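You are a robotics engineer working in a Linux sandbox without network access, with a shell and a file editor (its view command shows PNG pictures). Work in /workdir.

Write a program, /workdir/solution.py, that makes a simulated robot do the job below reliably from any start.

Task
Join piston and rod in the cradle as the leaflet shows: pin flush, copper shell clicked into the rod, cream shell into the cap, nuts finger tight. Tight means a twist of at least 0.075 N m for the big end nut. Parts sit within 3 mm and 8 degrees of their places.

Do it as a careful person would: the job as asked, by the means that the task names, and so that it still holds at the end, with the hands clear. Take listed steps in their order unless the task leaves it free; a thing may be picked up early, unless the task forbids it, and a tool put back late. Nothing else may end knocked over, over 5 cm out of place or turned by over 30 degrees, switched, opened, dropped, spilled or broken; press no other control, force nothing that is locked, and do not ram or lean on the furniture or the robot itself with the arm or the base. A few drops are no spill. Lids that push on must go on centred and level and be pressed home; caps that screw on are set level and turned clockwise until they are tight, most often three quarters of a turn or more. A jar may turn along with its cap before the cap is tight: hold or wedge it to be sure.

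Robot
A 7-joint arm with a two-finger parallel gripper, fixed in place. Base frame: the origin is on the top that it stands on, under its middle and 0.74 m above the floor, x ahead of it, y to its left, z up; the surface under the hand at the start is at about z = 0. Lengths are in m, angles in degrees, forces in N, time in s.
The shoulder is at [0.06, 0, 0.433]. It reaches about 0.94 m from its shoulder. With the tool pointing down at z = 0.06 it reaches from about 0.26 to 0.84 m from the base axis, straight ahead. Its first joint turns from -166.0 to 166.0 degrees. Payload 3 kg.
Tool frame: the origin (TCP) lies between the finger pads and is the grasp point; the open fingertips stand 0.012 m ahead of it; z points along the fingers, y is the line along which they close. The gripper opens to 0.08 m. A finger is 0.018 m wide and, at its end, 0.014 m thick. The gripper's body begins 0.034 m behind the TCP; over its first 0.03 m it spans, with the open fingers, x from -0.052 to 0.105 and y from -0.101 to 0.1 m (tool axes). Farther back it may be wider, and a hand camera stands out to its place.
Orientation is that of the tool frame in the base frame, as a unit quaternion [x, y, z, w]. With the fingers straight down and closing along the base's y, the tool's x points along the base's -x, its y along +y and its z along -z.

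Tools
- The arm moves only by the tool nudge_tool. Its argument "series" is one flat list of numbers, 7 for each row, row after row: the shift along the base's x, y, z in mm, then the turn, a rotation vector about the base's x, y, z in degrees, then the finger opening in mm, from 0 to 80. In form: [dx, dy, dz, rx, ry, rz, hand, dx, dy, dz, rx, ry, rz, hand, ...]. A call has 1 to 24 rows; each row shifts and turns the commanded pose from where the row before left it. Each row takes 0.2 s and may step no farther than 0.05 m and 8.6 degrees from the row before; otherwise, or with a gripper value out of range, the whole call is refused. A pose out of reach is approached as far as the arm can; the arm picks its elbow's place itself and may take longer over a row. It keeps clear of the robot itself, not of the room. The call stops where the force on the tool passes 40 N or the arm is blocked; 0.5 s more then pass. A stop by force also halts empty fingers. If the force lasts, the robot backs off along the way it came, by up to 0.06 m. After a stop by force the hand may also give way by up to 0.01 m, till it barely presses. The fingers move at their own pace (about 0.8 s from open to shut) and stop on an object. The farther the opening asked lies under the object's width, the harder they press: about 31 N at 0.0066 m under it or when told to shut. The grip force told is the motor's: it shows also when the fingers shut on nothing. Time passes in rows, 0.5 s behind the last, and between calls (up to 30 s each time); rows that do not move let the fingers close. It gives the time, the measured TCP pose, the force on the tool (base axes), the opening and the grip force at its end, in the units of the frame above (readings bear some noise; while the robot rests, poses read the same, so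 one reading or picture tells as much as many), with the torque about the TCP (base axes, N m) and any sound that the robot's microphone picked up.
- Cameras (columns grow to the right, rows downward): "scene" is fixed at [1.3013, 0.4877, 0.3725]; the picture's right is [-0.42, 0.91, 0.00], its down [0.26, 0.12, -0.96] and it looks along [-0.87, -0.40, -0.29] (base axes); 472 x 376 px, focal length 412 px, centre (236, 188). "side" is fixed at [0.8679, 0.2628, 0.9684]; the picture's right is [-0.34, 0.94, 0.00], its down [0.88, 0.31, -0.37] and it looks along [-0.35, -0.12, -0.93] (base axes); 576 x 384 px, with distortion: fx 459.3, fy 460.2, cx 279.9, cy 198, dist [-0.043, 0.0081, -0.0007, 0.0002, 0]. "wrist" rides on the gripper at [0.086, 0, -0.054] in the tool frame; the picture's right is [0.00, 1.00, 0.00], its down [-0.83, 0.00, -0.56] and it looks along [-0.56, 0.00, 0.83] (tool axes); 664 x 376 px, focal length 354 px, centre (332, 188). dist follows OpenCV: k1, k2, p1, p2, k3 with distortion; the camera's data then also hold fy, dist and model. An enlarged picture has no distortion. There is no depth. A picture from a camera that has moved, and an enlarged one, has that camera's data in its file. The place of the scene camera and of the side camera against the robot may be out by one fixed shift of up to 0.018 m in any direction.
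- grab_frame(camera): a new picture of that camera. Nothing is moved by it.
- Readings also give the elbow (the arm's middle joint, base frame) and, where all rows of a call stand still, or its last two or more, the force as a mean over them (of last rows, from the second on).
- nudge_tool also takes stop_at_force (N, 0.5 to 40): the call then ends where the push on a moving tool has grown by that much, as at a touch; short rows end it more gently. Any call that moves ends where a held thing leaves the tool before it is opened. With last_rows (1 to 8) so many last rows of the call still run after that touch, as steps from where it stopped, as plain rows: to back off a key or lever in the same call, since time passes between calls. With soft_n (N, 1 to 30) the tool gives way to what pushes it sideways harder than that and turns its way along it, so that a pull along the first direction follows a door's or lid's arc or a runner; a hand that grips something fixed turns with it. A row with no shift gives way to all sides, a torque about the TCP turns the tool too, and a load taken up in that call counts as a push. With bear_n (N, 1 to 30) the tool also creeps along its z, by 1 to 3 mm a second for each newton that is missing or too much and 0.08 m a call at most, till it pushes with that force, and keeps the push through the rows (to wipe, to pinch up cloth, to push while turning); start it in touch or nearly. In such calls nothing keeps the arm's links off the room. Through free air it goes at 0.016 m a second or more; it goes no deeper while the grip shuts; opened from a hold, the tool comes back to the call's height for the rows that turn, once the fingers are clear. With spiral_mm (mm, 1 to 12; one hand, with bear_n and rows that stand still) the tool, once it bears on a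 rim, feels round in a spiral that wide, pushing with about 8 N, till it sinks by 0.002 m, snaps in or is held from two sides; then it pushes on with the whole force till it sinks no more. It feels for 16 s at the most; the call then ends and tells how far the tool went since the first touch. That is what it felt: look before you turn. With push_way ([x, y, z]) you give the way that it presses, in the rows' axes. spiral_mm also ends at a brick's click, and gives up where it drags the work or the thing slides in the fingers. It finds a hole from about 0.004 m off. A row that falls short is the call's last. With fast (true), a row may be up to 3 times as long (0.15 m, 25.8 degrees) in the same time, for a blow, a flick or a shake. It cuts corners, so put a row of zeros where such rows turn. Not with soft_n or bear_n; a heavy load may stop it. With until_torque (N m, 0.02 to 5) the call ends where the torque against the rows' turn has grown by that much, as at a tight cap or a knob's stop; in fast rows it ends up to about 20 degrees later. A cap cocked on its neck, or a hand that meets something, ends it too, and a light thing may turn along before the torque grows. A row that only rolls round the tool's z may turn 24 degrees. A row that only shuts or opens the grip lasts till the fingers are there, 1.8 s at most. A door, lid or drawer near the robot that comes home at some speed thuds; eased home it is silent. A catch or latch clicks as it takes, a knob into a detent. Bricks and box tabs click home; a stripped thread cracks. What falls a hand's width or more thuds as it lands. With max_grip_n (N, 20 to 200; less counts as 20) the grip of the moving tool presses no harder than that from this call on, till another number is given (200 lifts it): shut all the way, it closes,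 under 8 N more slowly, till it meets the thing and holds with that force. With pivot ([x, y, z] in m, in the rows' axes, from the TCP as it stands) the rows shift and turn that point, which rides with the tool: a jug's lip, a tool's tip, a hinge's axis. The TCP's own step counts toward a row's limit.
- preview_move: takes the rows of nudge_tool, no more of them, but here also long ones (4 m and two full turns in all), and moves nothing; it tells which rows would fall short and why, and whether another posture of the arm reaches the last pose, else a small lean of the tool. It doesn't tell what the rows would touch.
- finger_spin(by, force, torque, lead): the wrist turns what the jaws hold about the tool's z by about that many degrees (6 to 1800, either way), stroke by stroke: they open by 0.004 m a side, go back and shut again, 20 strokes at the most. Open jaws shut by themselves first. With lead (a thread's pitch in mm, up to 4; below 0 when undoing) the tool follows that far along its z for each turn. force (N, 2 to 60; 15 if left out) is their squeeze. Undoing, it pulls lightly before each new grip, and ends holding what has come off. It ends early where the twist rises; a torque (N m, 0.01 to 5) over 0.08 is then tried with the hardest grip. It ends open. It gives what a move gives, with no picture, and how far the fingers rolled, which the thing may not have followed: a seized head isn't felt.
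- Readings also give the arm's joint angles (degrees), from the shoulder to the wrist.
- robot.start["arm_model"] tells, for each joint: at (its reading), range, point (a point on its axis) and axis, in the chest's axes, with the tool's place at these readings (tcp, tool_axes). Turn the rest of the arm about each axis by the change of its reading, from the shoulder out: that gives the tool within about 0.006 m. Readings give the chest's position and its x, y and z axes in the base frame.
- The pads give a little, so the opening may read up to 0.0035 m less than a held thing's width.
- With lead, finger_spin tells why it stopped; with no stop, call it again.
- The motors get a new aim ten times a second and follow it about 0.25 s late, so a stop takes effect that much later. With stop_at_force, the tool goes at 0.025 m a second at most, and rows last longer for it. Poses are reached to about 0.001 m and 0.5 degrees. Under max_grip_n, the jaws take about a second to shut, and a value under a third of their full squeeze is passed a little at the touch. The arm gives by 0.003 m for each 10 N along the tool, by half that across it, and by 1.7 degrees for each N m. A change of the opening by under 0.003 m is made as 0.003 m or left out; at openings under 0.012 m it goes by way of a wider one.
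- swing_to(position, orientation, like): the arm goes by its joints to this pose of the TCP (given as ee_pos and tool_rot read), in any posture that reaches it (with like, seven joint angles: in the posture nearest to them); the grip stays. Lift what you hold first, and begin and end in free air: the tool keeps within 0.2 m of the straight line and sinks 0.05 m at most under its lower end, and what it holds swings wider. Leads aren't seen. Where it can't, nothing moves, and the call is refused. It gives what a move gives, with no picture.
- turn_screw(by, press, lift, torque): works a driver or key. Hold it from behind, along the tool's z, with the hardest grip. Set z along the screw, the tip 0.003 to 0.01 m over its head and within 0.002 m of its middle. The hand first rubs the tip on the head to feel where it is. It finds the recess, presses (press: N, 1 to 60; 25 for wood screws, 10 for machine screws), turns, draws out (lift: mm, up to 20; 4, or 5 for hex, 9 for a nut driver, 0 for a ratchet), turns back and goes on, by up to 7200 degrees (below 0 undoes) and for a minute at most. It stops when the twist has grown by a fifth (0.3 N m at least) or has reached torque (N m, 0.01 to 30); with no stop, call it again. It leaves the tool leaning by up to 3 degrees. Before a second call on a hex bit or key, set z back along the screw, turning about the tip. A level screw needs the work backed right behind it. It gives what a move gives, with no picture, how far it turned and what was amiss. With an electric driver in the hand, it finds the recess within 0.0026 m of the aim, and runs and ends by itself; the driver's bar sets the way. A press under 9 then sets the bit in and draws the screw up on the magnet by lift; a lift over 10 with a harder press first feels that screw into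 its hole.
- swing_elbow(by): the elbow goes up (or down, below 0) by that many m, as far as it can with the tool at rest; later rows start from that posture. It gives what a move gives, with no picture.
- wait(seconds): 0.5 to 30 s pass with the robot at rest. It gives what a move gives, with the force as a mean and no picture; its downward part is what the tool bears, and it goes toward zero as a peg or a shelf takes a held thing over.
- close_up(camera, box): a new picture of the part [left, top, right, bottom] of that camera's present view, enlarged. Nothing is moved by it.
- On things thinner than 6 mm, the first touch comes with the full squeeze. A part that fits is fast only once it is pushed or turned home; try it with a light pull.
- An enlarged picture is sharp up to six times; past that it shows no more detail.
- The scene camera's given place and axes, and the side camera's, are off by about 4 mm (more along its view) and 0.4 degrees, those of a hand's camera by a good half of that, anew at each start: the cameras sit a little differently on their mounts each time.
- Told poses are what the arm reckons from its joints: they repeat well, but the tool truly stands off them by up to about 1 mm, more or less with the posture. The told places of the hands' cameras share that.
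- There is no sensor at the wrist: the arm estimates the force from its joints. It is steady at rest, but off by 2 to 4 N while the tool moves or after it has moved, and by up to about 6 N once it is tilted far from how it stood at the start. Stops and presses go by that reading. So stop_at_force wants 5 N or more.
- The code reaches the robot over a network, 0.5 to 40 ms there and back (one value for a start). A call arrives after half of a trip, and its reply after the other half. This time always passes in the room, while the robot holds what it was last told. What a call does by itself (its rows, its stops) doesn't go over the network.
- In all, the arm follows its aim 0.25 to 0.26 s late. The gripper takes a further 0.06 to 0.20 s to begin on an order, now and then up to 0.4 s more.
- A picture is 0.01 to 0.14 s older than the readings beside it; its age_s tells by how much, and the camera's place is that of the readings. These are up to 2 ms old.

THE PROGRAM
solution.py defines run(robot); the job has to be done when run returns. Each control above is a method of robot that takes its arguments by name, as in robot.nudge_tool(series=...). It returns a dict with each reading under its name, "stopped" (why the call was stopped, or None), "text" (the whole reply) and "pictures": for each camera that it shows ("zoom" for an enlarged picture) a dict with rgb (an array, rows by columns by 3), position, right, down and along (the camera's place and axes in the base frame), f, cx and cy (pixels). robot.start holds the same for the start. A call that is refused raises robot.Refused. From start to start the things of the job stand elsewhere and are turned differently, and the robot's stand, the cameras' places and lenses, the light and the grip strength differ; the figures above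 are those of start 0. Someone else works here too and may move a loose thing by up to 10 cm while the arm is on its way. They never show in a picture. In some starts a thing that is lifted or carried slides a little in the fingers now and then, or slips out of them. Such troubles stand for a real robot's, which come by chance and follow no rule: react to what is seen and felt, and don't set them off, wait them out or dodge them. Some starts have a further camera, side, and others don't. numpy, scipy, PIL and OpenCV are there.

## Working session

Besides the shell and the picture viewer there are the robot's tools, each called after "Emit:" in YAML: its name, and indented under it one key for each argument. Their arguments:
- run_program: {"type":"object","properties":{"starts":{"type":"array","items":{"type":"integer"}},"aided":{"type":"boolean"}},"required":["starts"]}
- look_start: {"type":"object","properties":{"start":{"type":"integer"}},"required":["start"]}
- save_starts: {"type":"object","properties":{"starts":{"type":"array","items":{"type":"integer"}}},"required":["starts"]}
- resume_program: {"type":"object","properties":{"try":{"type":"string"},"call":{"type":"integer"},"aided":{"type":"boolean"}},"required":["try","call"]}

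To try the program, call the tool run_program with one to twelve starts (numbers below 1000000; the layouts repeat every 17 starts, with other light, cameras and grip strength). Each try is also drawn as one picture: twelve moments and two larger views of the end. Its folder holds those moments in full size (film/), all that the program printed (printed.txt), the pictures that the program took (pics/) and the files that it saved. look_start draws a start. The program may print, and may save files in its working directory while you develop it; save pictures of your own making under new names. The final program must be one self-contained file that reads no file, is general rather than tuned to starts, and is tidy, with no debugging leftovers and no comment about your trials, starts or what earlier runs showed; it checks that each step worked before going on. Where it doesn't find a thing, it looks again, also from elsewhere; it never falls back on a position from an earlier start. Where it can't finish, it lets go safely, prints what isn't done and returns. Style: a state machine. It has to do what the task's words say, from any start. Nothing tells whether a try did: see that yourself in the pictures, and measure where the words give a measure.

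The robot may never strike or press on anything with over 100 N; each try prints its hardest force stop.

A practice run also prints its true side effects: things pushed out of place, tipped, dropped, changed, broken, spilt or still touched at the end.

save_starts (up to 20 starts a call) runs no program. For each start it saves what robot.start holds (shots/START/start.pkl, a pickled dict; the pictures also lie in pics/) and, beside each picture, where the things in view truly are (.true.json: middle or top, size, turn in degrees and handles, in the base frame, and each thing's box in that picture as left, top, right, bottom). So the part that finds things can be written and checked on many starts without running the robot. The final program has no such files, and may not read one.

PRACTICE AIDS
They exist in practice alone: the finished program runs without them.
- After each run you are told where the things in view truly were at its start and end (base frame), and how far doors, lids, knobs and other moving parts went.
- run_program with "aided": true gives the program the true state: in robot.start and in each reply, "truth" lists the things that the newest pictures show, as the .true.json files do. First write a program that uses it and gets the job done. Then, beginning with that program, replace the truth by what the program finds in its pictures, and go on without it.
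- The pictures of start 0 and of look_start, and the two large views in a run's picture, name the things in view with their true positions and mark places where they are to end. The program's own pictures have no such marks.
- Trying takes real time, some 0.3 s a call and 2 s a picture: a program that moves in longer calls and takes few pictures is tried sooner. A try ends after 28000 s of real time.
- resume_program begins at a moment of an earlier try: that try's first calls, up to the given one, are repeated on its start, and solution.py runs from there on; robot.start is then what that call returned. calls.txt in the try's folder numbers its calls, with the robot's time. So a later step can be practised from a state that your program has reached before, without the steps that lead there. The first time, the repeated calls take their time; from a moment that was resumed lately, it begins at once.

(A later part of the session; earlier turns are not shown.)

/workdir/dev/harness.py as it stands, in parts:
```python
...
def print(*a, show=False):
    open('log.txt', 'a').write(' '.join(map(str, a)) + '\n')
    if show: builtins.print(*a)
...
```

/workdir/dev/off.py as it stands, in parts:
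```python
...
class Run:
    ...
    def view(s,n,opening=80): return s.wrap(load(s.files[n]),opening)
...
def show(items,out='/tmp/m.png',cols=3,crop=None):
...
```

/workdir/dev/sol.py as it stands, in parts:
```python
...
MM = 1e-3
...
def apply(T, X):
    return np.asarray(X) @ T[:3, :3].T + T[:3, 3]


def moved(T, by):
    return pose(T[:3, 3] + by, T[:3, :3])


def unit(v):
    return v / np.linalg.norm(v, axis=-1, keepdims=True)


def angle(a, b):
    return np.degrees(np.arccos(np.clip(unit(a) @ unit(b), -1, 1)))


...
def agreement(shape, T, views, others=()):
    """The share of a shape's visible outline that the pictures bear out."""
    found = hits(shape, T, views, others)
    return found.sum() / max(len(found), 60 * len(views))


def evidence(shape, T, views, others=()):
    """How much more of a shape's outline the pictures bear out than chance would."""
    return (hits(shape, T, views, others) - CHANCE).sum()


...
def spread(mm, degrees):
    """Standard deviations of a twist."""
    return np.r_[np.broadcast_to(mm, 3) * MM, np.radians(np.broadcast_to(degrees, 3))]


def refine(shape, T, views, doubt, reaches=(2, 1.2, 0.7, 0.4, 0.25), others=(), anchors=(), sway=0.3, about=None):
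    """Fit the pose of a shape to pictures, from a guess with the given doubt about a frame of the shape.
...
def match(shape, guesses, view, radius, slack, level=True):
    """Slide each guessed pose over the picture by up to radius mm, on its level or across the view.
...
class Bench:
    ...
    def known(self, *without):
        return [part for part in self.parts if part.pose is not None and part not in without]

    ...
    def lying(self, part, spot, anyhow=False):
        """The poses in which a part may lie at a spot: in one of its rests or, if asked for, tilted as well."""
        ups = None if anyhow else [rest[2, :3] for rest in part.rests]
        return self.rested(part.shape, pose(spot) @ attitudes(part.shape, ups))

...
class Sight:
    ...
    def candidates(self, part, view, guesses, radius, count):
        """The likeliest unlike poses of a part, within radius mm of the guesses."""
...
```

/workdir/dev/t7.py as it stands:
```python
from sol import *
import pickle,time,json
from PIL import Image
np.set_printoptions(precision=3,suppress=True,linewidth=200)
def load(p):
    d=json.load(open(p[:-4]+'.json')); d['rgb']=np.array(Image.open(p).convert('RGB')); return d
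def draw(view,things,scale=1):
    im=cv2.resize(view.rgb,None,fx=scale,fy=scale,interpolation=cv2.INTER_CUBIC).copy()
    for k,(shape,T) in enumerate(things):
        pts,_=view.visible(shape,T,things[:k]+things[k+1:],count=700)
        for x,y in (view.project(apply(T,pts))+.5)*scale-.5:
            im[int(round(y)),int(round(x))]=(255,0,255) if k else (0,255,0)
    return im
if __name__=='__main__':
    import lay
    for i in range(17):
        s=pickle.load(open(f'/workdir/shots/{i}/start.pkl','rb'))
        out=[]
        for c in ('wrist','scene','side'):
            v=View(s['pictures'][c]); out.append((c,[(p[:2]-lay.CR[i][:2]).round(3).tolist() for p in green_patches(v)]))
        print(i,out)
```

Emit:
run_program:
  starts: [20,22,25,26,13,16]

```text
start 20: the program ran to its end; ended at 200 s after 131 calls; force stops 0; side effects: none; picture: runs/024_start20/film.png
truly, at the start (base frame, m): slipper piston middle [0.219, 0.31, 0.036], turned 179.0 degrees; forged rod middle [0.345, 0.241, 0.022], turned -9.0 degrees; bright piston pin middle [0.235, 0.67, 0.02], turned 2.0 degrees; big end cap middle [0.434, 0.58, 0.017], turned -51.0 degrees; copper rod shell middle [0.149, 0.565, 0.023], turned 1.0 degrees; cream cap shell middle [0.349, 0.599, 0.023], turned 28.0 degrees; big end nut middle [0.217, 0.57, 0.019], turned 40.0 degrees; big end nut middle [0.435, 0.432, 0.007], turned 175.0 degrees; piston cradle middle [0.245, 0.44, 0.089], turned 90.0 degrees; piston job board middle [0.265, 0.44, 0.012], turned 90.0 degrees
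truly, at the end (base frame, m): slipper piston middle [0.219, 0.31, 0.036], turned 179.0 degrees; forged rod middle [0.345, 0.241, 0.022], turned -9.0 degrees; bright piston pin middle [0.235, 0.67, 0.02], turned 2.0 degrees; big end cap middle [0.434, 0.58, 0.017], turned -51.0 degrees; copper rod shell middle [0.149, 0.565, 0.023], turned 1.0 degrees; cream cap shell middle [0.349, 0.599, 0.023], turned 28.0 degrees; big end nut middle [0.217, 0.57, 0.019], turned 40.0 degrees; big end nut middle [0.455, 0.527, 0.007], turned -84.0 degrees; piston cradle middle [0.245, 0.44, 0.089], turned 90.0 degrees; piston job board middle [0.265, 0.44, 0.012], turned 90.0 degrees; piston leaflet middle [-0.088, 0.463, 0.133], turned 95.0 degrees

start 22: the program ran to its end; ended at 193 s after 126 calls; force stops 0; side effects: none; picture: runs/024_start22/film.png
truly, at the start (base frame, m): slipper piston middle [0.283, 0.06, 0.036], turned 4.0 degrees; forged rod middle [0.241, -0.095, 0.022], turned -99.0 degrees; bright piston pin middle [0.67, 0.015, 0.02], turned -88.0 degrees; big end cap middle [0.511, -0.122, 0.027], turned -46.0 degrees; copper rod shell middle [0.324, -0.187, 0.01], turned -85.0 degrees; cream cap shell middle [0.591, -0.175, 0.017], turned -153.0 degrees; big end nut middle [0.781, 0.124, 0.007], turned 92.0 degrees; big end nut middle [0.455, -0.196, 0.007], turned -152.0 degrees; piston job board middle [0.44, -0.015, 0.012], turned 0.0 degrees; piston cradle middle [0.44, 0.005, 0.089], turned 0.0 degrees
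truly, at the end (base frame, m): slipper piston middle [0.283, 0.06, 0.036], turned 4.0 degrees; forged rod middle [0.241, -0.095, 0.022], turned -99.0 degrees; bright piston pin middle [0.67, 0.015, 0.02], turned -88.0 degrees; big end cap middle [0.511, -0.122, 0.027], turned -46.0 degrees; copper rod shell middle [0.324, -0.187, 0.01], turned -85.0 degrees; cream cap shell middle [0.591, -0.175, 0.017], turned -153.0 degrees; big end nut middle [0.781, 0.124, 0.007], turned 92.0 degrees; big end nut middle [0.455, -0.196, 0.007], turned -152.0 degrees; piston job board middle [0.44, -0.015, 0.012], turned 0.0 degrees; piston cradle middle [0.44, 0.005, 0.089], turned 0.0 degrees

start 25: the program ran to its end; ended at 176 s after 116 calls; force stops 0; side effects: none; picture: runs/024_start25/film.png
truly, at the start (base frame, m): slipper piston middle [0.262, 0.134, 0.036], turned 45.0 degrees; forged rod middle [0.344, 0.068, 0.022], turned -51.0 degrees; bright piston pin middle [0.569, 0.449, 0.02], turned -44.0 degrees; big end cap middle [0.54, 0.143, 0.021], turned 66.0 degrees; copper rod shell middle [0.76, 0.427, 0.011], turned 96.0 degrees; cream cap shell middle [0.59, 0.301, 0.023], turned 152.0 degrees; big end nut middle [0.501, 0.343, 0.019], turned -121.0 degrees; big end nut middle [0.36, 0.369, 0.019], turned 117.0 degrees; piston leaflet middle [0.18, 0.498, 0.133], turned 50.0 degrees
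truly, at the end (base frame, m): slipper piston middle [0.262, 0.134, 0.036], turned 45.0 degrees; forged rod middle [0.344, 0.068, 0.022], turned -51.0 degrees; bright piston pin middle [0.569, 0.449, 0.02], turned -44.0 degrees; big end cap middle [0.54, 0.143, 0.021], turned 66.0 degrees; copper rod shell middle [0.76, 0.427, 0.011], turned 96.0 degrees; cream cap shell middle [0.59, 0.301, 0.023], turned 152.0 degrees; big end nut middle [0.501, 0.343, 0.019], turned -121.0 degrees; big end nut middle [0.36, 0.369, 0.019], turned 117.0 degrees; piston cradle middle [0.414, 0.279, 0.089], turned 45.0 degrees; piston job board middle [0.428, 0.265, 0.012], turned 45.0 degrees; piston leaflet middle [0.18, 0.498, 0.133], turned 50.0 degrees

start 26: the program ran to its end; ended at 170 s after 113 calls; force stops 0; side effects: none; picture: runs/024_start26/film.png
truly, at the start (base frame, m): slipper piston middle [0.505, 0.039, 0.032], turned -63.0 degrees; forged rod middle [0.344, -0.002, 0.022], turned -72.0 degrees; bright piston pin middle [0.569, 0.379, 0.02], turned -43.0 degrees; big end cap middle [0.568, 0.129, 0.027], turned 79.0 degrees; copper rod shell middle [0.636, 0.167, 0.012], turned 38.0 degrees; cream cap shell middle [0.506, 0.303, 0.023], turned -33.0 degrees; big end nut middle [0.539, 0.188, 0.019], turned -108.0 degrees; big end nut middle [0.454, 0.325, 0.019], turned 96.0 degrees; piston cradle middle [0.414, 0.209, 0.089], turned 45.0 degrees; piston job board middle [0.428, 0.195, 0.012], turned 45.0 degrees; piston leaflet middle [0.272, 0.49, 0.133], turned 30.0 degrees
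truly, at the end (base frame, m): slipper piston middle [0.505, 0.039, 0.032], turned -63.0 degrees; forged rod middle [0.344, -0.002, 0.022], turned -72.0 degrees; bright piston pin middle [0.569, 0.379, 0.02], turned -43.0 degrees; big end cap middle [0.568, 0.129, 0.027], turned 79.0 degrees; copper rod shell middle [0.636, 0.167, 0.012], turned 38.0 degrees; cream cap shell middle [0.506, 0.303, 0.023], turned -33.0 degrees; big end nut middle [0.539, 0.188, 0.019], turned -108.0 degrees; big end nut middle [0.454, 0.325, 0.019], turned 96.0 degrees; piston job board middle [0.428, 0.195, 0.012], turned 45.0 degrees; piston cradle middle [0.414, 0.209, 0.089], turned 45.0 degrees; piston leaflet middle [0.272, 0.49, 0.133], turned 30.0 degrees

start 13: the program ran to its end; ended at 184 s after 127 calls; force stops 0; side effects: none; picture: runs/024_start13/film.png
truly, at the start (base frame, m): slipper piston middle [0.34, 0.23, 0.036], turned 90.0 degrees; forged rod middle [0.445, 0.241, 0.022], turned -12.0 degrees; bright piston pin middle [0.335, 0.67, 0.02], turned 3.0 degrees; big end cap middle [0.508, 0.571, 0.027], turned 15.0 degrees; copper rod shell middle [0.36, 0.33, 0.023], turned -92.0 degrees; cream cap shell middle [0.391, 0.575, 0.023], turned -4.0 degrees; big end nut middle [0.466, 0.361, 0.019], turned -14.0 degrees; big end nut middle [0.534, 0.47, 0.007], turned 176.0 degrees
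truly, at the end (base frame, m): slipper piston middle [0.34, 0.23, 0.036], turned 90.0 degrees; forged rod middle [0.445, 0.241, 0.022], turned -12.0 degrees; bright piston pin middle [0.335, 0.67, 0.02], turned 3.0 degrees; big end cap middle [0.508, 0.571, 0.027], turned 15.0 degrees; copper rod shell middle [0.36, 0.33, 0.023], turned -92.0 degrees; cream cap shell middle [0.391, 0.575, 0.023], turned -4.0 degrees; big end nut middle [0.466, 0.361, 0.019], turned -14.0 degrees; big end nut middle [0.534, 0.47, 0.007], turned 176.0 degrees; piston job board middle [0.365, 0.44, 0.012], turned 90.0 degrees; piston cradle middle [0.345, 0.44, 0.089], turned 90.0 degrees; piston leaflet middle [0.087, 0.458, 0.133], turned 89.0 degrees

start 16: the program ran to its end; ended at 177 s after 130 calls; force stops 0; side effects: none; picture: runs/024_start16/film.png
truly, at the start (base frame, m): slipper piston middle [0.201, 0.211, 0.036], turned 67.0 degrees; forged rod middle [0.273, 0.068, 0.022], turned -57.0 degrees; bright piston pin middle [0.499, 0.449, 0.02], turned -42.0 degrees; big end cap middle [0.511, 0.243, 0.027], turned 36.0 degrees; copper rod shell middle [0.477, 0.209, 0.023], turned 13.0 degrees; cream cap shell middle [0.512, 0.331, 0.023], turned 85.0 degrees; big end nut middle [0.58, 0.545, 0.007], turned 18.0 degrees; big end nut middle [0.321, 0.407, 0.019], turned -71.0 degrees; piston cradle middle [0.343, 0.279, 0.089], turned 45.0 degrees; piston job board middle [0.357, 0.265, 0.012], turned 45.0 degrees
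truly, at the end (base frame, m): slipper piston middle [0.201, 0.211, 0.036], turned 67.0 degrees; forged rod middle [0.273, 0.068, 0.022], turned -57.0 degrees; bright piston pin middle [0.499, 0.449, 0.02], turned -42.0 degrees; big end cap middle [0.511, 0.243, 0.027], turned 36.0 degrees; copper rod shell middle [0.477, 0.209, 0.023], turned 13.0 degrees; cream cap shell middle [0.512, 0.331, 0.023], turned 85.0 degrees; big end nut middle [0.519, 0.585, 0.007], turned 23.0 degrees; big end nut middle [0.321, 0.407, 0.019], turned -71.0 degrees; piston job board middle [0.357, 0.265, 0.012], turned 45.0 degrees; piston cradle middle [0.343, 0.279, 0.089], turned 45.0 degrees
```

```bash
cd /workdir; for s in 20 22 25 26 13 16; do echo "== $s"; tail -9 runs/024_start$s/log.txt; grep redness runs/024_start$s/log.txt | tr '\n' ' '; done; grep -A40 "^first nut False" runs/024_start16/log.txt | cut -c1-120 | head -50
```

```text
== 20
== saved 131 t 200.3 real 220 cpu 62
piston [-0.3 -0.4 -0.3] up[-0. -0.  1.] 5s
rod [-0.2 -0.1 -0.2] up[-1.  0.  0.] 5s
cap [-0.5 -0.1  0.3] up[-0.    0.21 -0.98] 5s
pin [-0.2  0.2 -0.7] up[-0.02 -0.    1.  ] 5s
copper  [-0.5  0.6 -1.2] up[-0.    0.1   0.99] 8s
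cream s [-0.1 -0.3 -0.4] up[-0. -0.  1.] 5s
first n [-0.1 -0.2 -0.7] up[-0. -0. -1.] 6s
second  [ 13.8 110.3  -9.1] up[-0.64  0.74  0.2 ] 18s
redness 0.18 redness 0.88 redness 0.18 == 22
== saved 126 t 193.4 real 216 cpu 59
piston [ 0.1  0.1 -0. ] up[ 0. -0.  1.] 6s
rod [-0.6 -0.1 -0.2] up[-1.  0.  0.] 6s
cap [-0.6  0.1  0.1] up[-0. -0. -1.] 5s
pin [-0.6  0.  -0.1] up[-0. -0.  1.] 6s
copper  [-1.8  1.7 -1.4] up[-1. -0.  0.] 6s
cream s [-0.6 -0.4  0. ] up[0.54 0.54 0.64] 16s
first n [-0.8  0.5 -0.7] up[-0.  0.  1.] 5s
second  [-0.3 -0.5 -0.3] up[-0. -0.  1.] 5s
redness 0.65 redness 0.12 == 25
== saved 116 t 176.0 real 208 cpu 61
piston [-0.8  0.3  0.1] up[0. 0. 1.] 4s
rod [-0.8 -0.3 -0. ] up[-1. -0.  0.] 5s
cap [-0.1 -0.6 -0. ] up[-0.16  0.4  -0.9 ] 15s
pin [-0.2  0.   0.7] up[0. 0. 1.] 6s
copper  [-2.7  0.  -1.6] up[-0.    0.17  0.98] 10s
cream s [-0.5  0.2 -0.2] up[0. 0. 1.] 5s
first n [-0.2  0.1 -0.6] up[-0. -0. -1.] 6s
second  [ 0.2  0.1 -0.4] up[ 0. -0.  1.] 5s
redness 0.15 redness 0.84 redness 0.15 == 26
== saved 113 t 169.8 real 209 cpu 59
piston [1.  0.2 0.1] up[0.3  0.09 0.95] 13s
rod [-0.1 -0.3  0.1] up[-1.  0.  0.] 5s
cap [ 0.9  0.2 -0.1] up[-0.  0. -1.] 5s
pin [ 0.3 -0.4  0.3] up[0. 0. 1.] 6s
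copper  [ 0.2 -0.4 -0.4] up[0.   0.3  0.95] 9s
cream s [ 0.4  0.4 -2.9] up[-0.    0.03  1.  ] 5s
first n [ 0.1  0.5 -0.8] up[-0.  0. -1.] 6s
second  [ 0.7 -0.2 -0.6] up[-0. -0. -1.] 6s
redness 0.24 redness 0.89 redness 0.24 == 13
== saved 127 t 184.4 real 199 cpu 51
piston [ 0.5  0.2 -0.4] up[-0.  0.  1.] 5s
rod [ 0.3  0.1 -0.2] up[-1.  0.  0.] 5s
cap [ 0.3  0.  -0.2] up[-0.  0. -1.] 5s
pin [ 0.3 -0.4  0.2] up[-0. -0.  1.] 6s
copper  [ 0.3 -0.1 -0.6] up[0.   0.01 1.  ] 10s
cream s [ 0.1 -0.5 -0.6] up[-0. -0.  1.] 6s
first n [ 0.4  0.1 -0.9] up[-0.  0. -1.] 6s
second  [ 0.5 -0.4 -0.3] up[-0.  0. -1.] 5s
redness 0.11 redness 0.82 redness 0.1 == 16
== saved 130 t 177.0 real 200 cpu 57
piston [-0.5 -0.6 -0.1] up[-0.  0.  1.] 5s
rod [-0.2 -0.2 -0.5] up[-1.  0.  0.] 5s
cap [ 0.  -0.6  0.2] up[-0. -0. -1.] 6s
pin [-0.6  0.1  0.4] up[0.01 0.   1.  ] 5s
copper  [-0.  -0.6 -0.4] up[ 0. -0.  1.] 6s
cream s [-0.1 -0.1 -0.1] up[ 0. -0.  1.] 6s
first n [-0.   0.3 -0.6] up[-0. -0.  1.] 6s
second nut NOT FOUND
redness 0.9 redness 0.2 first nut False 0.76/124 0.77/147 0.83/166 0.34/-2 0.76/59 0.45/31 0.50/46 0.47/28 0.41/18
   cand 0.88 167
  fit first nut [110, 115] 0.84 moved [ 1.01 -0.21  1.51] [ 1.63 -0.86  1.29] sway [ 0.03 -0.1   0.  ]
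   cand 0.87 163
  fit first nut [110, 115] 0.84 moved [ 0.4   1.06 -1.33] [ 0.14  1.41 -1.07] sway [-0.02 -0.01  0.01]
   cand 0.86 161
  fit first nut [110, 115] 0.85 moved [-0.17 -1.12  1.3 ] [ 0.58  1.93 -1.65] sway [-0.03 -0.02 -0.  ]
   cand 0.58 71
  fit first nut [110, 115] 0.55 moved [0.55 0.22 1.96] [0.89 1.26 0.15] sway [-0.07  0.17  0.03]
second nut False 0.76/124 0.77/147 0.34/-2 0.76/59 0.45/31 0.50/46 0.47/28 0.41/18
   cand 0.91 170
  fit second nut [120, 125] 0.25 moved [-5.1  -0.06 -4.55] [ 2.71 -2.57 -1.05] sway [-0.03 -0.12  0.08]
   cand 0.9 166
  fit second nut [120, 125] 0.28 moved [-2.37  4.29 -4.35] [-3.96 -3.1   0.95] sway [-0.02 -0.13  0.07]
   cand 0.71 119
  fit second nut [120, 125] 0.26 moved [-0.72  0.65 -0.85] [ 1.42 -1.33  0.67] sway [-0.  0. -0.]
   cand 0.56 59
  fit second nut [120, 125] 0.18 moved [-0.81 -0.06 -1.08] [-0.22  0.97 -0.1 ] sway [ 0.01  0.01 -0.01]
   cand 0.41 13
   cand 0.37 6
   cand 0.23 -20
   cand 0.21 -21
second nut True 0.75/135 0.77/146 0.48/29 0.44/26 0.46/30 0.46/35
== saved 130 t 177.0 real 200 cpu 57
piston [-0.5 -0.6 -0.1] up[-0.  0.  1.] 5s
rod [-0.2 -0.2 -0.5] up[-1.  0.  0.] 5s
cap [ 0.  -0.6  0.2] up[-0. -0. -1.] 6s
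pin [-0.6  0.1  0.4] up[0.01 0.   1.  ] 5s
copper  [-0.  -0.6 -0.4] up[ 0. -0.  1.] 6s
cream s [-0.1 -0.1 -0.1] up[ 0. -0.  1.] 6s
first n [-0.   0.3 -0.6] up[-0. -0.  1.] 6s
second nut NOT FOUND
```

```bash
cd /workdir; grep -A22 "^copper shell F" runs/024_start25/log.txt | cut -c1-120;  grep -A12 "^copper shell F" runs/024_start22/log.txt | cut -c1-120; grep -A8 "^cream shell F" runs/024_start26/log.txt | cut -c1-120; grep -A32 "^second nut F" runs/024_start20/log.txt | cut -c1-120
```

```text
copper shell False 0.95/277 0.28/-28 0.33/-9 0.19/-67 0.37/4 0.96/282 0.90/106 0.96/262 0.96/261 0.96/282 0.93/186
   cand 0.97 294
  fit copper shell [85, 90] 0.95 moved [-0.28  0.35 -0.23] [ 0.25 -0.05  0.07] sway [-0.01 -0.19  0.03]
   cand 0.92 273
  fit copper shell [85, 90] 0.95 moved [-0.91 -0.94 -1.75] [0.13 0.03 0.07] sway [-0.02 -0.02  0.04]
   cand 0.94 280
  fit copper shell [85, 90] 0.95 moved [-0.88 -1.23 -1.55] [-1.69  0.68 -0.01] sway [-0.02 -0.01  0.03]
   cand 0.7 169
  fit copper shell [85, 90] 0.53 moved [0.36 0.32 1.99] [ 0.39 -0.04 -0.34] sway [-0.15  0.18 -0.05]
redness 0.15
   cand 0.96 275
  fit copper shell [93, 95] 0.98 moved [ 0.08 -0.04 -0.19] [-0.14  0.03  0.01] sway [ 0.07 -0.05  0.05]
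   cand 0.74 179
  fit copper shell [93, 95] 0.79 moved [ 2.11 -0.09  1.61] [-3.01 -0.36  1.02] sway [ 0.04 -0.08 -0.1 ]
   cand 0.68 145
  fit copper shell [93, 95] 0.73 moved [-2.49  0.37  1.42] [-2.81  1.1  -0.2 ] sway [-0.38 -0.45 -0.36]
   cand 0.28 -32
redness 0.84
cream shell False 0.28/-28 0.33/-9 0.20/-65 0.38/6 0.96/282 0.90/106 0.96/262 0.96/261 0.96/282 0.61/91
   cand 0.95 287
  fit cream shell [100, 105] 0.95 moved [ 0.06  0.09 -0.15] [0.66 0.28 0.  ] sway [-0.05  0.07  0.02]
   cand 0.94 279
  fit cream shell [100, 105] 0.96 moved [ 1.32 -0.06  1.75] [ 1.62  1.26 -0.47] sway [-0.02  0.03 -0.01]
copper shell False 0.93/240 0.90/221 0.28/-35 0.35/-2 0.33/-6 0.34/-5 0.41/24 0.84/121 0.84/127 0.25/-41 0.52/64
   cand 0.97 255
  fit copper shell [104, 108] 0.61 moved [ 0.18 -0.08 -0.31] [ 0.05  0.33 -0.28] sway [-0.09  0.04  0.01]
   cand 0.7 136
  fit copper shell [104, 108] 0.31 moved [1.06 1.08 0.43] [ 3.37  2.74 -6.42] sway [0.14 0.16 0.09]
   cand 0.63 112
  fit copper shell [104, 108] 0.31 moved [0.01 0.8  0.56] [ 0.85  1.5  -2.65] sway [0.01 0.02 0.02]
   cand 0.48 56
redness 0.65
cream shell False 0.28/-35 0.35/-2 0.33/-6 0.34/-5 0.41/24 0.25/-41 0.52/64
cream shell True 0.59/66 0.51/46 0.57/67 0.74/173 0.80/205 0.40/18
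   cand 0.95 266
  fit cream shell [110, 113] 0.85 moved [-0.23 -1.31 -0.37] [ 0.04  0.16 -0.22] sway [-0.03 -0.17  0.  ]
cream shell False 0.51/51 0.24/-26 0.47/38 0.30/-21 0.97/286 0.96/260 0.90/118 0.96/258 0.97/286
   cand 0.96 282
  fit cream shell [97, 101] 0.67 moved [ 0.35  0.74 -0.16] [ 1.41 -0.96 -0.18] sway [-0.32  0.28  0.07]
   cand 0.6 117
  fit cream shell [97, 101] 0.57 moved [ 0.32 -0.46  0.93] [-3.04  0.64 -0.53] sway [-0.11  0.18  0.04]
   cand 0.44 42
   cand 0.27 -31
redness 0.24
first nut False 0.80/149 0.86/172 0.81/156 0.73/114 0.59/79
second nut False 0.59/81 0.70/114 0.51/47 0.57/71
   cand 0.85 168
  fit second nut [118, 121] 0.27 moved [0.12 0.2  0.08] [ 1.58  1.36 -1.11] sway [-0.    0.01  0.  ]
   cand 0.85 167
  fit second nut [118, 121] 0.32 moved [-0.19 -0.23 -0.98] [ 4.7  -6.26 -1.66] sway [ 0.02  0.03 -0.02]
   cand 0.84 163
  fit second nut [118, 121] 0.25 moved [ 0.27 -0.58  0.8 ] [ 0.12 -1.81  1.01] sway [-0.01  0.   -0.  ]
   cand 0.52 56
  fit second nut [118, 121] 0.25 moved [-1.16 -0.16  0.91] [-4.78 -3.65 -0.83] sway [-0.03  0.21  0.03]
second nut True 0.65/103 0.69/112 0.71/99 0.72/116
   cand 0.66 38
  fit second nut [125, 127] 0.39 moved [ 0.3  -0.43  0.3 ] [-0.12  1.91  2.38] sway [ 0. -0.  0.]
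   cand 0.88 34
  fit second nut [125, 127] 0.40 moved [-1.05  0.37  0.89] [0.31 0.58 0.26] sway [-0.03 -0.   -0.01]
   cand 0.56 31
  fit second nut [125, 127] 0.43 moved [-0.37  0.46 -0.51] [ 1.72  0.98 -0.58] sway [ 0.01 -0.01  0.  ]
   cand 0.49 29
   cand 0.58 43
  fit second nut [129, 131] 0.88 moved [ 0.01  0.   -1.33] [2.5  1.57 0.  ] sway [0. 0. 0.]
   cand 0.55 43
  fit second nut [129, 131] 0.42 moved [-1.61 -0.36 -0.62] [-2.42  1.64 -0.35] sway [-0.05  0.01  0.03]
   cand 0.58 34
  fit second nut [129, 131] 0.41 moved [ 0.55  0.1  -0.05] [-0.09  8.03  1.59] sway [ 0.05  0.   -0.03]
   cand 0.53 13
  fit second nut [129, 131] 0.56 moved [1.77 0.55 1.33] [-3.8   1.21  0.07] sway [ 0.14  0.01 -0.07]
== saved 131 t 200.3 real 220 cpu 62
piston [-0.3 -0.4 -0.3] up[-0. -0.  1.] 5s
rod [-0.2 -0.1 -0.2] up[-1.  0.  0.] 5s
cap [-0.5 -0.1  0.3] up[-0.    0.21 -0.98] 5s
pin [-0.2  0.2 -0.7] up[-0.02 -0.    1.  ] 5s
copper  [-0.5  0.6 -1.2] up[-0.    0.1   0.99] 8s
cream s [-0.1 -0.3 -0.4] up[-0. -0.  1.] 5s
first n [-0.1 -0.2 -0.7] up[-0. -0. -1.] 6s
```

```bash
cd /workdir; cat > /tmp/s.py <<'E'
import sys; sys.path.insert(0,'/workdir/dev')
from off import *
items=[]
for name,p,ns in [('024_start25','copper',[93,95]),('024_start22','copper',[104,108]),('024_start26','cream',[97,101]),('024_start20','n',[129,131])]:
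    R=Run(name); part=getattr(R.bench,p) if p!='n' else R.bench.nuts[1]
    for n in ns: items.append((R.view(n),[(part.shape,part.pose)]))
show(items,cols=2)
E
python3 /tmp/s.py
```

```text
(no output)
```

View /tmp/m.png

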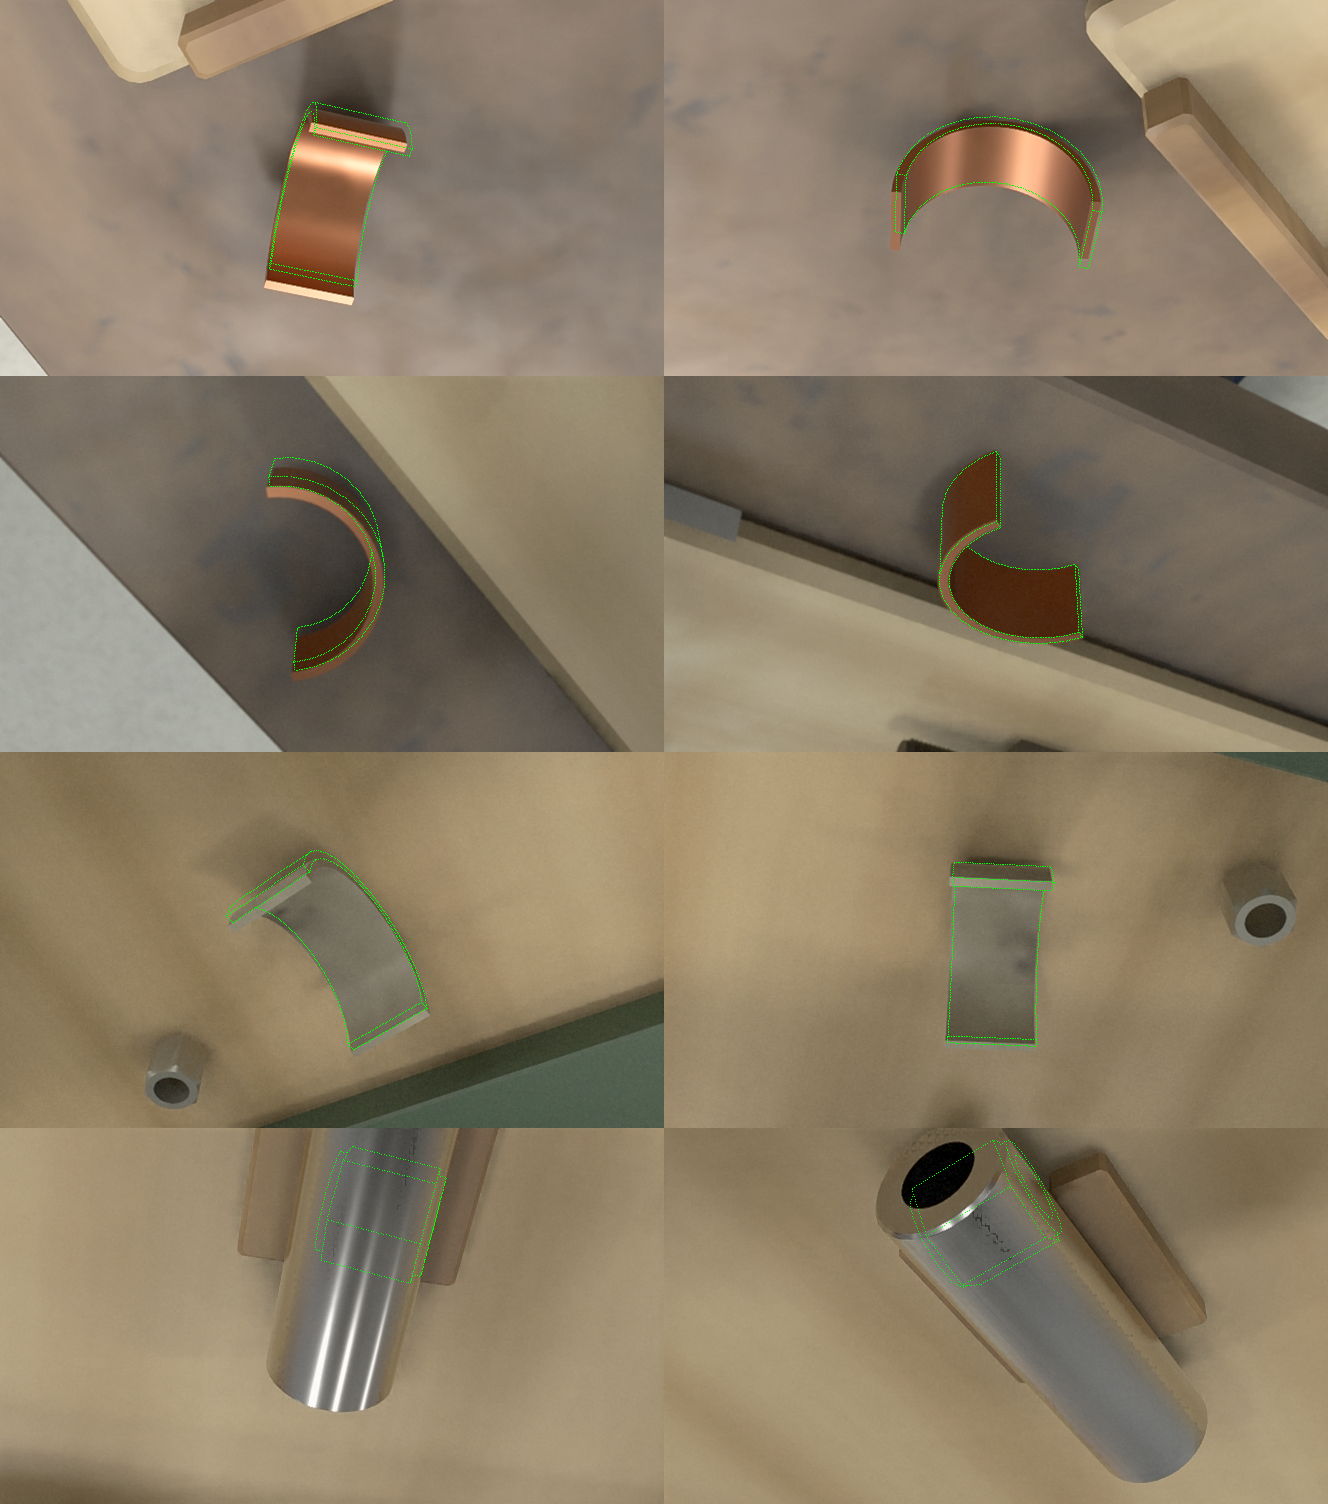

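```bash
cd /workdir; cat > /tmp/s.py <<'E'
import sys,re; sys.path.insert(0,'/workdir/dev')
from off import *
for s in (20,22,25,26,13,16):
    R=Run(f'024_start{s}'); last={}
    for l in open(R.d+'/log.txt'):
        if m:=re.match(r'  fit (.*) \[(\d+), (\d+)\]',l): last[m[1]]=int(m[2]),int(m[3])
    out=[]
    for p in R.bench.known():
        vs=[R.view(n) for n in last[p.name]]; rays=[]
        for v in vs:
            T=match(p.shape,[p.pose],v,5,0.5,level=False)[0]; T=refine(p.shape,T,[v],spread(1,2),(1,.7,.4,.25),sway=0)
            rays.append(unit(apply(T,p.shape.middle)-v.eye))
        n=unit(np.cross(*rays)); out.append(f'{p.name[:6]} {abs(n@(vs[0].eye-vs[1].eye))/MM:.1f}/{evidence(p.shape,p.pose,vs):.0f}')
    print(s,*out)
E
python3 /tmp/s.py
```

```text
20 piston 0.4/207 rod 0.2/371 pin 0.1/251 copper 1.0/163 cream  0.1/521 cap 0.1/267 first  0.3/371 second 0.4/63
22 piston 0.4/207 rod 0.0/293 pin 0.1/292 copper 0.2/208 cream  0.4/420 cap 0.6/244 first  0.7/295 second 0.1/308
25 piston 0.4/235 rod 0.0/325 pin 0.1/317 copper 0.3/-124 cream  0.0/556 cap 0.1/260 first  0.3/390 second 0.0/387
26 piston 0.2/211 rod 0.5/297 pin 0.4/292 copper 0.2/553 cream  0.8/128 cap 0.0/266 first  0.2/335 second 0.2/332
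13 piston 0.0/250 rod 0.4/373 pin 0.3/321 copper 0.3/442 cream  0.2/548 cap 0.7/278 first  0.5/345 second 0.4/354
16 piston 0.3/204 rod 0.4/321 pin 0.2/251 copper 0.1/365 cream  0.2/484 cap 0.1/248 first  0.2/321
```

```bash
cd /workdir; cat > /tmp/s.py <<'E'
import sys,re; sys.path.insert(0,'/workdir/dev')
from off import *
for name,pn,ns in [('024_start22','copper',[104,108]),('024_start26','cream',[97,101]),('024_start20','copper',None)]:
    R=Run(name); p=getattr(R.bench,pn); shape=p.shape
    if not ns: ns=[list(map(int,m.groups())) for l in open(R.d+'/log.txt') if (m:=re.match(r'  fit copper shell \[(\d+), (\d+)\]',l))][-1]
    vs=[R.view(n) for n in ns]; ref=p.middle
    print(name,[np.linalg.norm(v.eye-ref).round(3) for v in vs], angle(vs[0].eye-ref,vs[1].eye-ref))
    T=R.sight.candidates(p,vs[0],R.bench.lying(p,p.middle,True),15,4)[0]
    d=lambda T:((apply(T,shape.middle)-ref)/MM,T[2,:3],[round(agreement(shape,T,[v]),2) for v in vs])
    print(d(T)); ray=unit(apply(T,shape.middle)-vs[0].eye)*MM
    for T2 in match(shape,[moved(T,ray*k) for k in range(-24,25)],vs[1],2,0.8)[:4]: print('  ',d(T2))
    T2=match(shape,[moved(T,ray*k) for k in range(-24,25)],vs[1],2,0.8)[0]
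    print(' ->',d(refine(shape,T2,vs,spread(2,4),(2, 1.5, 1, 0.7, 0.4, 0.25))))
E
python3 /tmp/s.py
```

```text
024_start22 [np.float64(0.188), np.float64(0.257)] 66.66399861541228
(array([ 1.2 , -1.52,  1.19]), array([1., 0., 0.]), [np.float64(0.97), np.float64(0.65)])
   (array([-0.4 ,  0.38, -0.71]), array([1., 0., 0.]), [np.float64(0.28), np.float64(0.75)])
   (array([-0.13, -0.29,  0.24]), array([1., 0., 0.]), [np.float64(0.36), np.float64(0.71)])
   (array([ 1.47, -2.19,  2.14]), array([1., 0., 0.]), [np.float64(0.27), np.float64(0.83)])
   (array([ 1.73, -2.87,  3.09]), array([1., 0., 0.]), [np.float64(0.24), np.float64(0.62)])
 -> (array([-0.  ,  0.05, -0.07]), array([ 1.  ,  0.01, -0.  ]), [np.float64(0.35), np.float64(0.85)])
024_start26 [np.float64(0.187), np.float64(0.186)] 62.648030260724845
(array([-0.06, -0.41,  2.41]), array([-0.,  0.,  1.]), [np.float64(0.96), np.float64(0.35)])
   (array([-0.31, -1.57,  3.24]), array([-0.,  0.,  1.]), [np.float64(0.5), np.float64(0.9)])
   (array([ 0.36, -0.25,  1.58]), array([-0.,  0.,  1.]), [np.float64(0.41), np.float64(0.84)])
   (array([ 0.79, -0.08,  0.76]), array([-0.,  0.,  1.]), [np.float64(0.38), np.float64(0.88)])
   (array([ 0.65,  0.41, -0.07]), array([-0.,  0.,  1.]), [np.float64(0.44), np.float64(0.79)])
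 -> (array([-0.03, -0.69,  2.2 ]), array([-0.,  0.,  1.]), [np.float64(0.97), np.float64(0.95)])
024_start20 [np.float64(0.184), np.float64(0.186)] 67.11766402750877
(array([-0.23, -1.02,  0.57]), array([ 0., -0.,  1.]), [np.float64(0.91), np.float64(0.26)])
   (array([ 0.2 , -0.66,  1.39]), array([ 0., -0.,  1.]), [np.float64(0.9), np.float64(0.95)])
   (array([-0.12, -1.97,  3.05]), array([ 0., -0.,  1.]), [np.float64(0.36), np.float64(0.62)])
   (array([ 0.52,  0.67, -0.26]), array([ 0., -0.,  1.]), [np.float64(0.43), np.float64(0.76)])
   (array([ 0.23, -0.98,  2.22]), array([ 0., -0.,  1.]), [np.float64(0.52), np.float64(0.83)])
 -> (array([ 0.13, -0.65,  1.07]), array([0., 0., 1.]), [np.float64(0.91), np.float64(0.96)])
```

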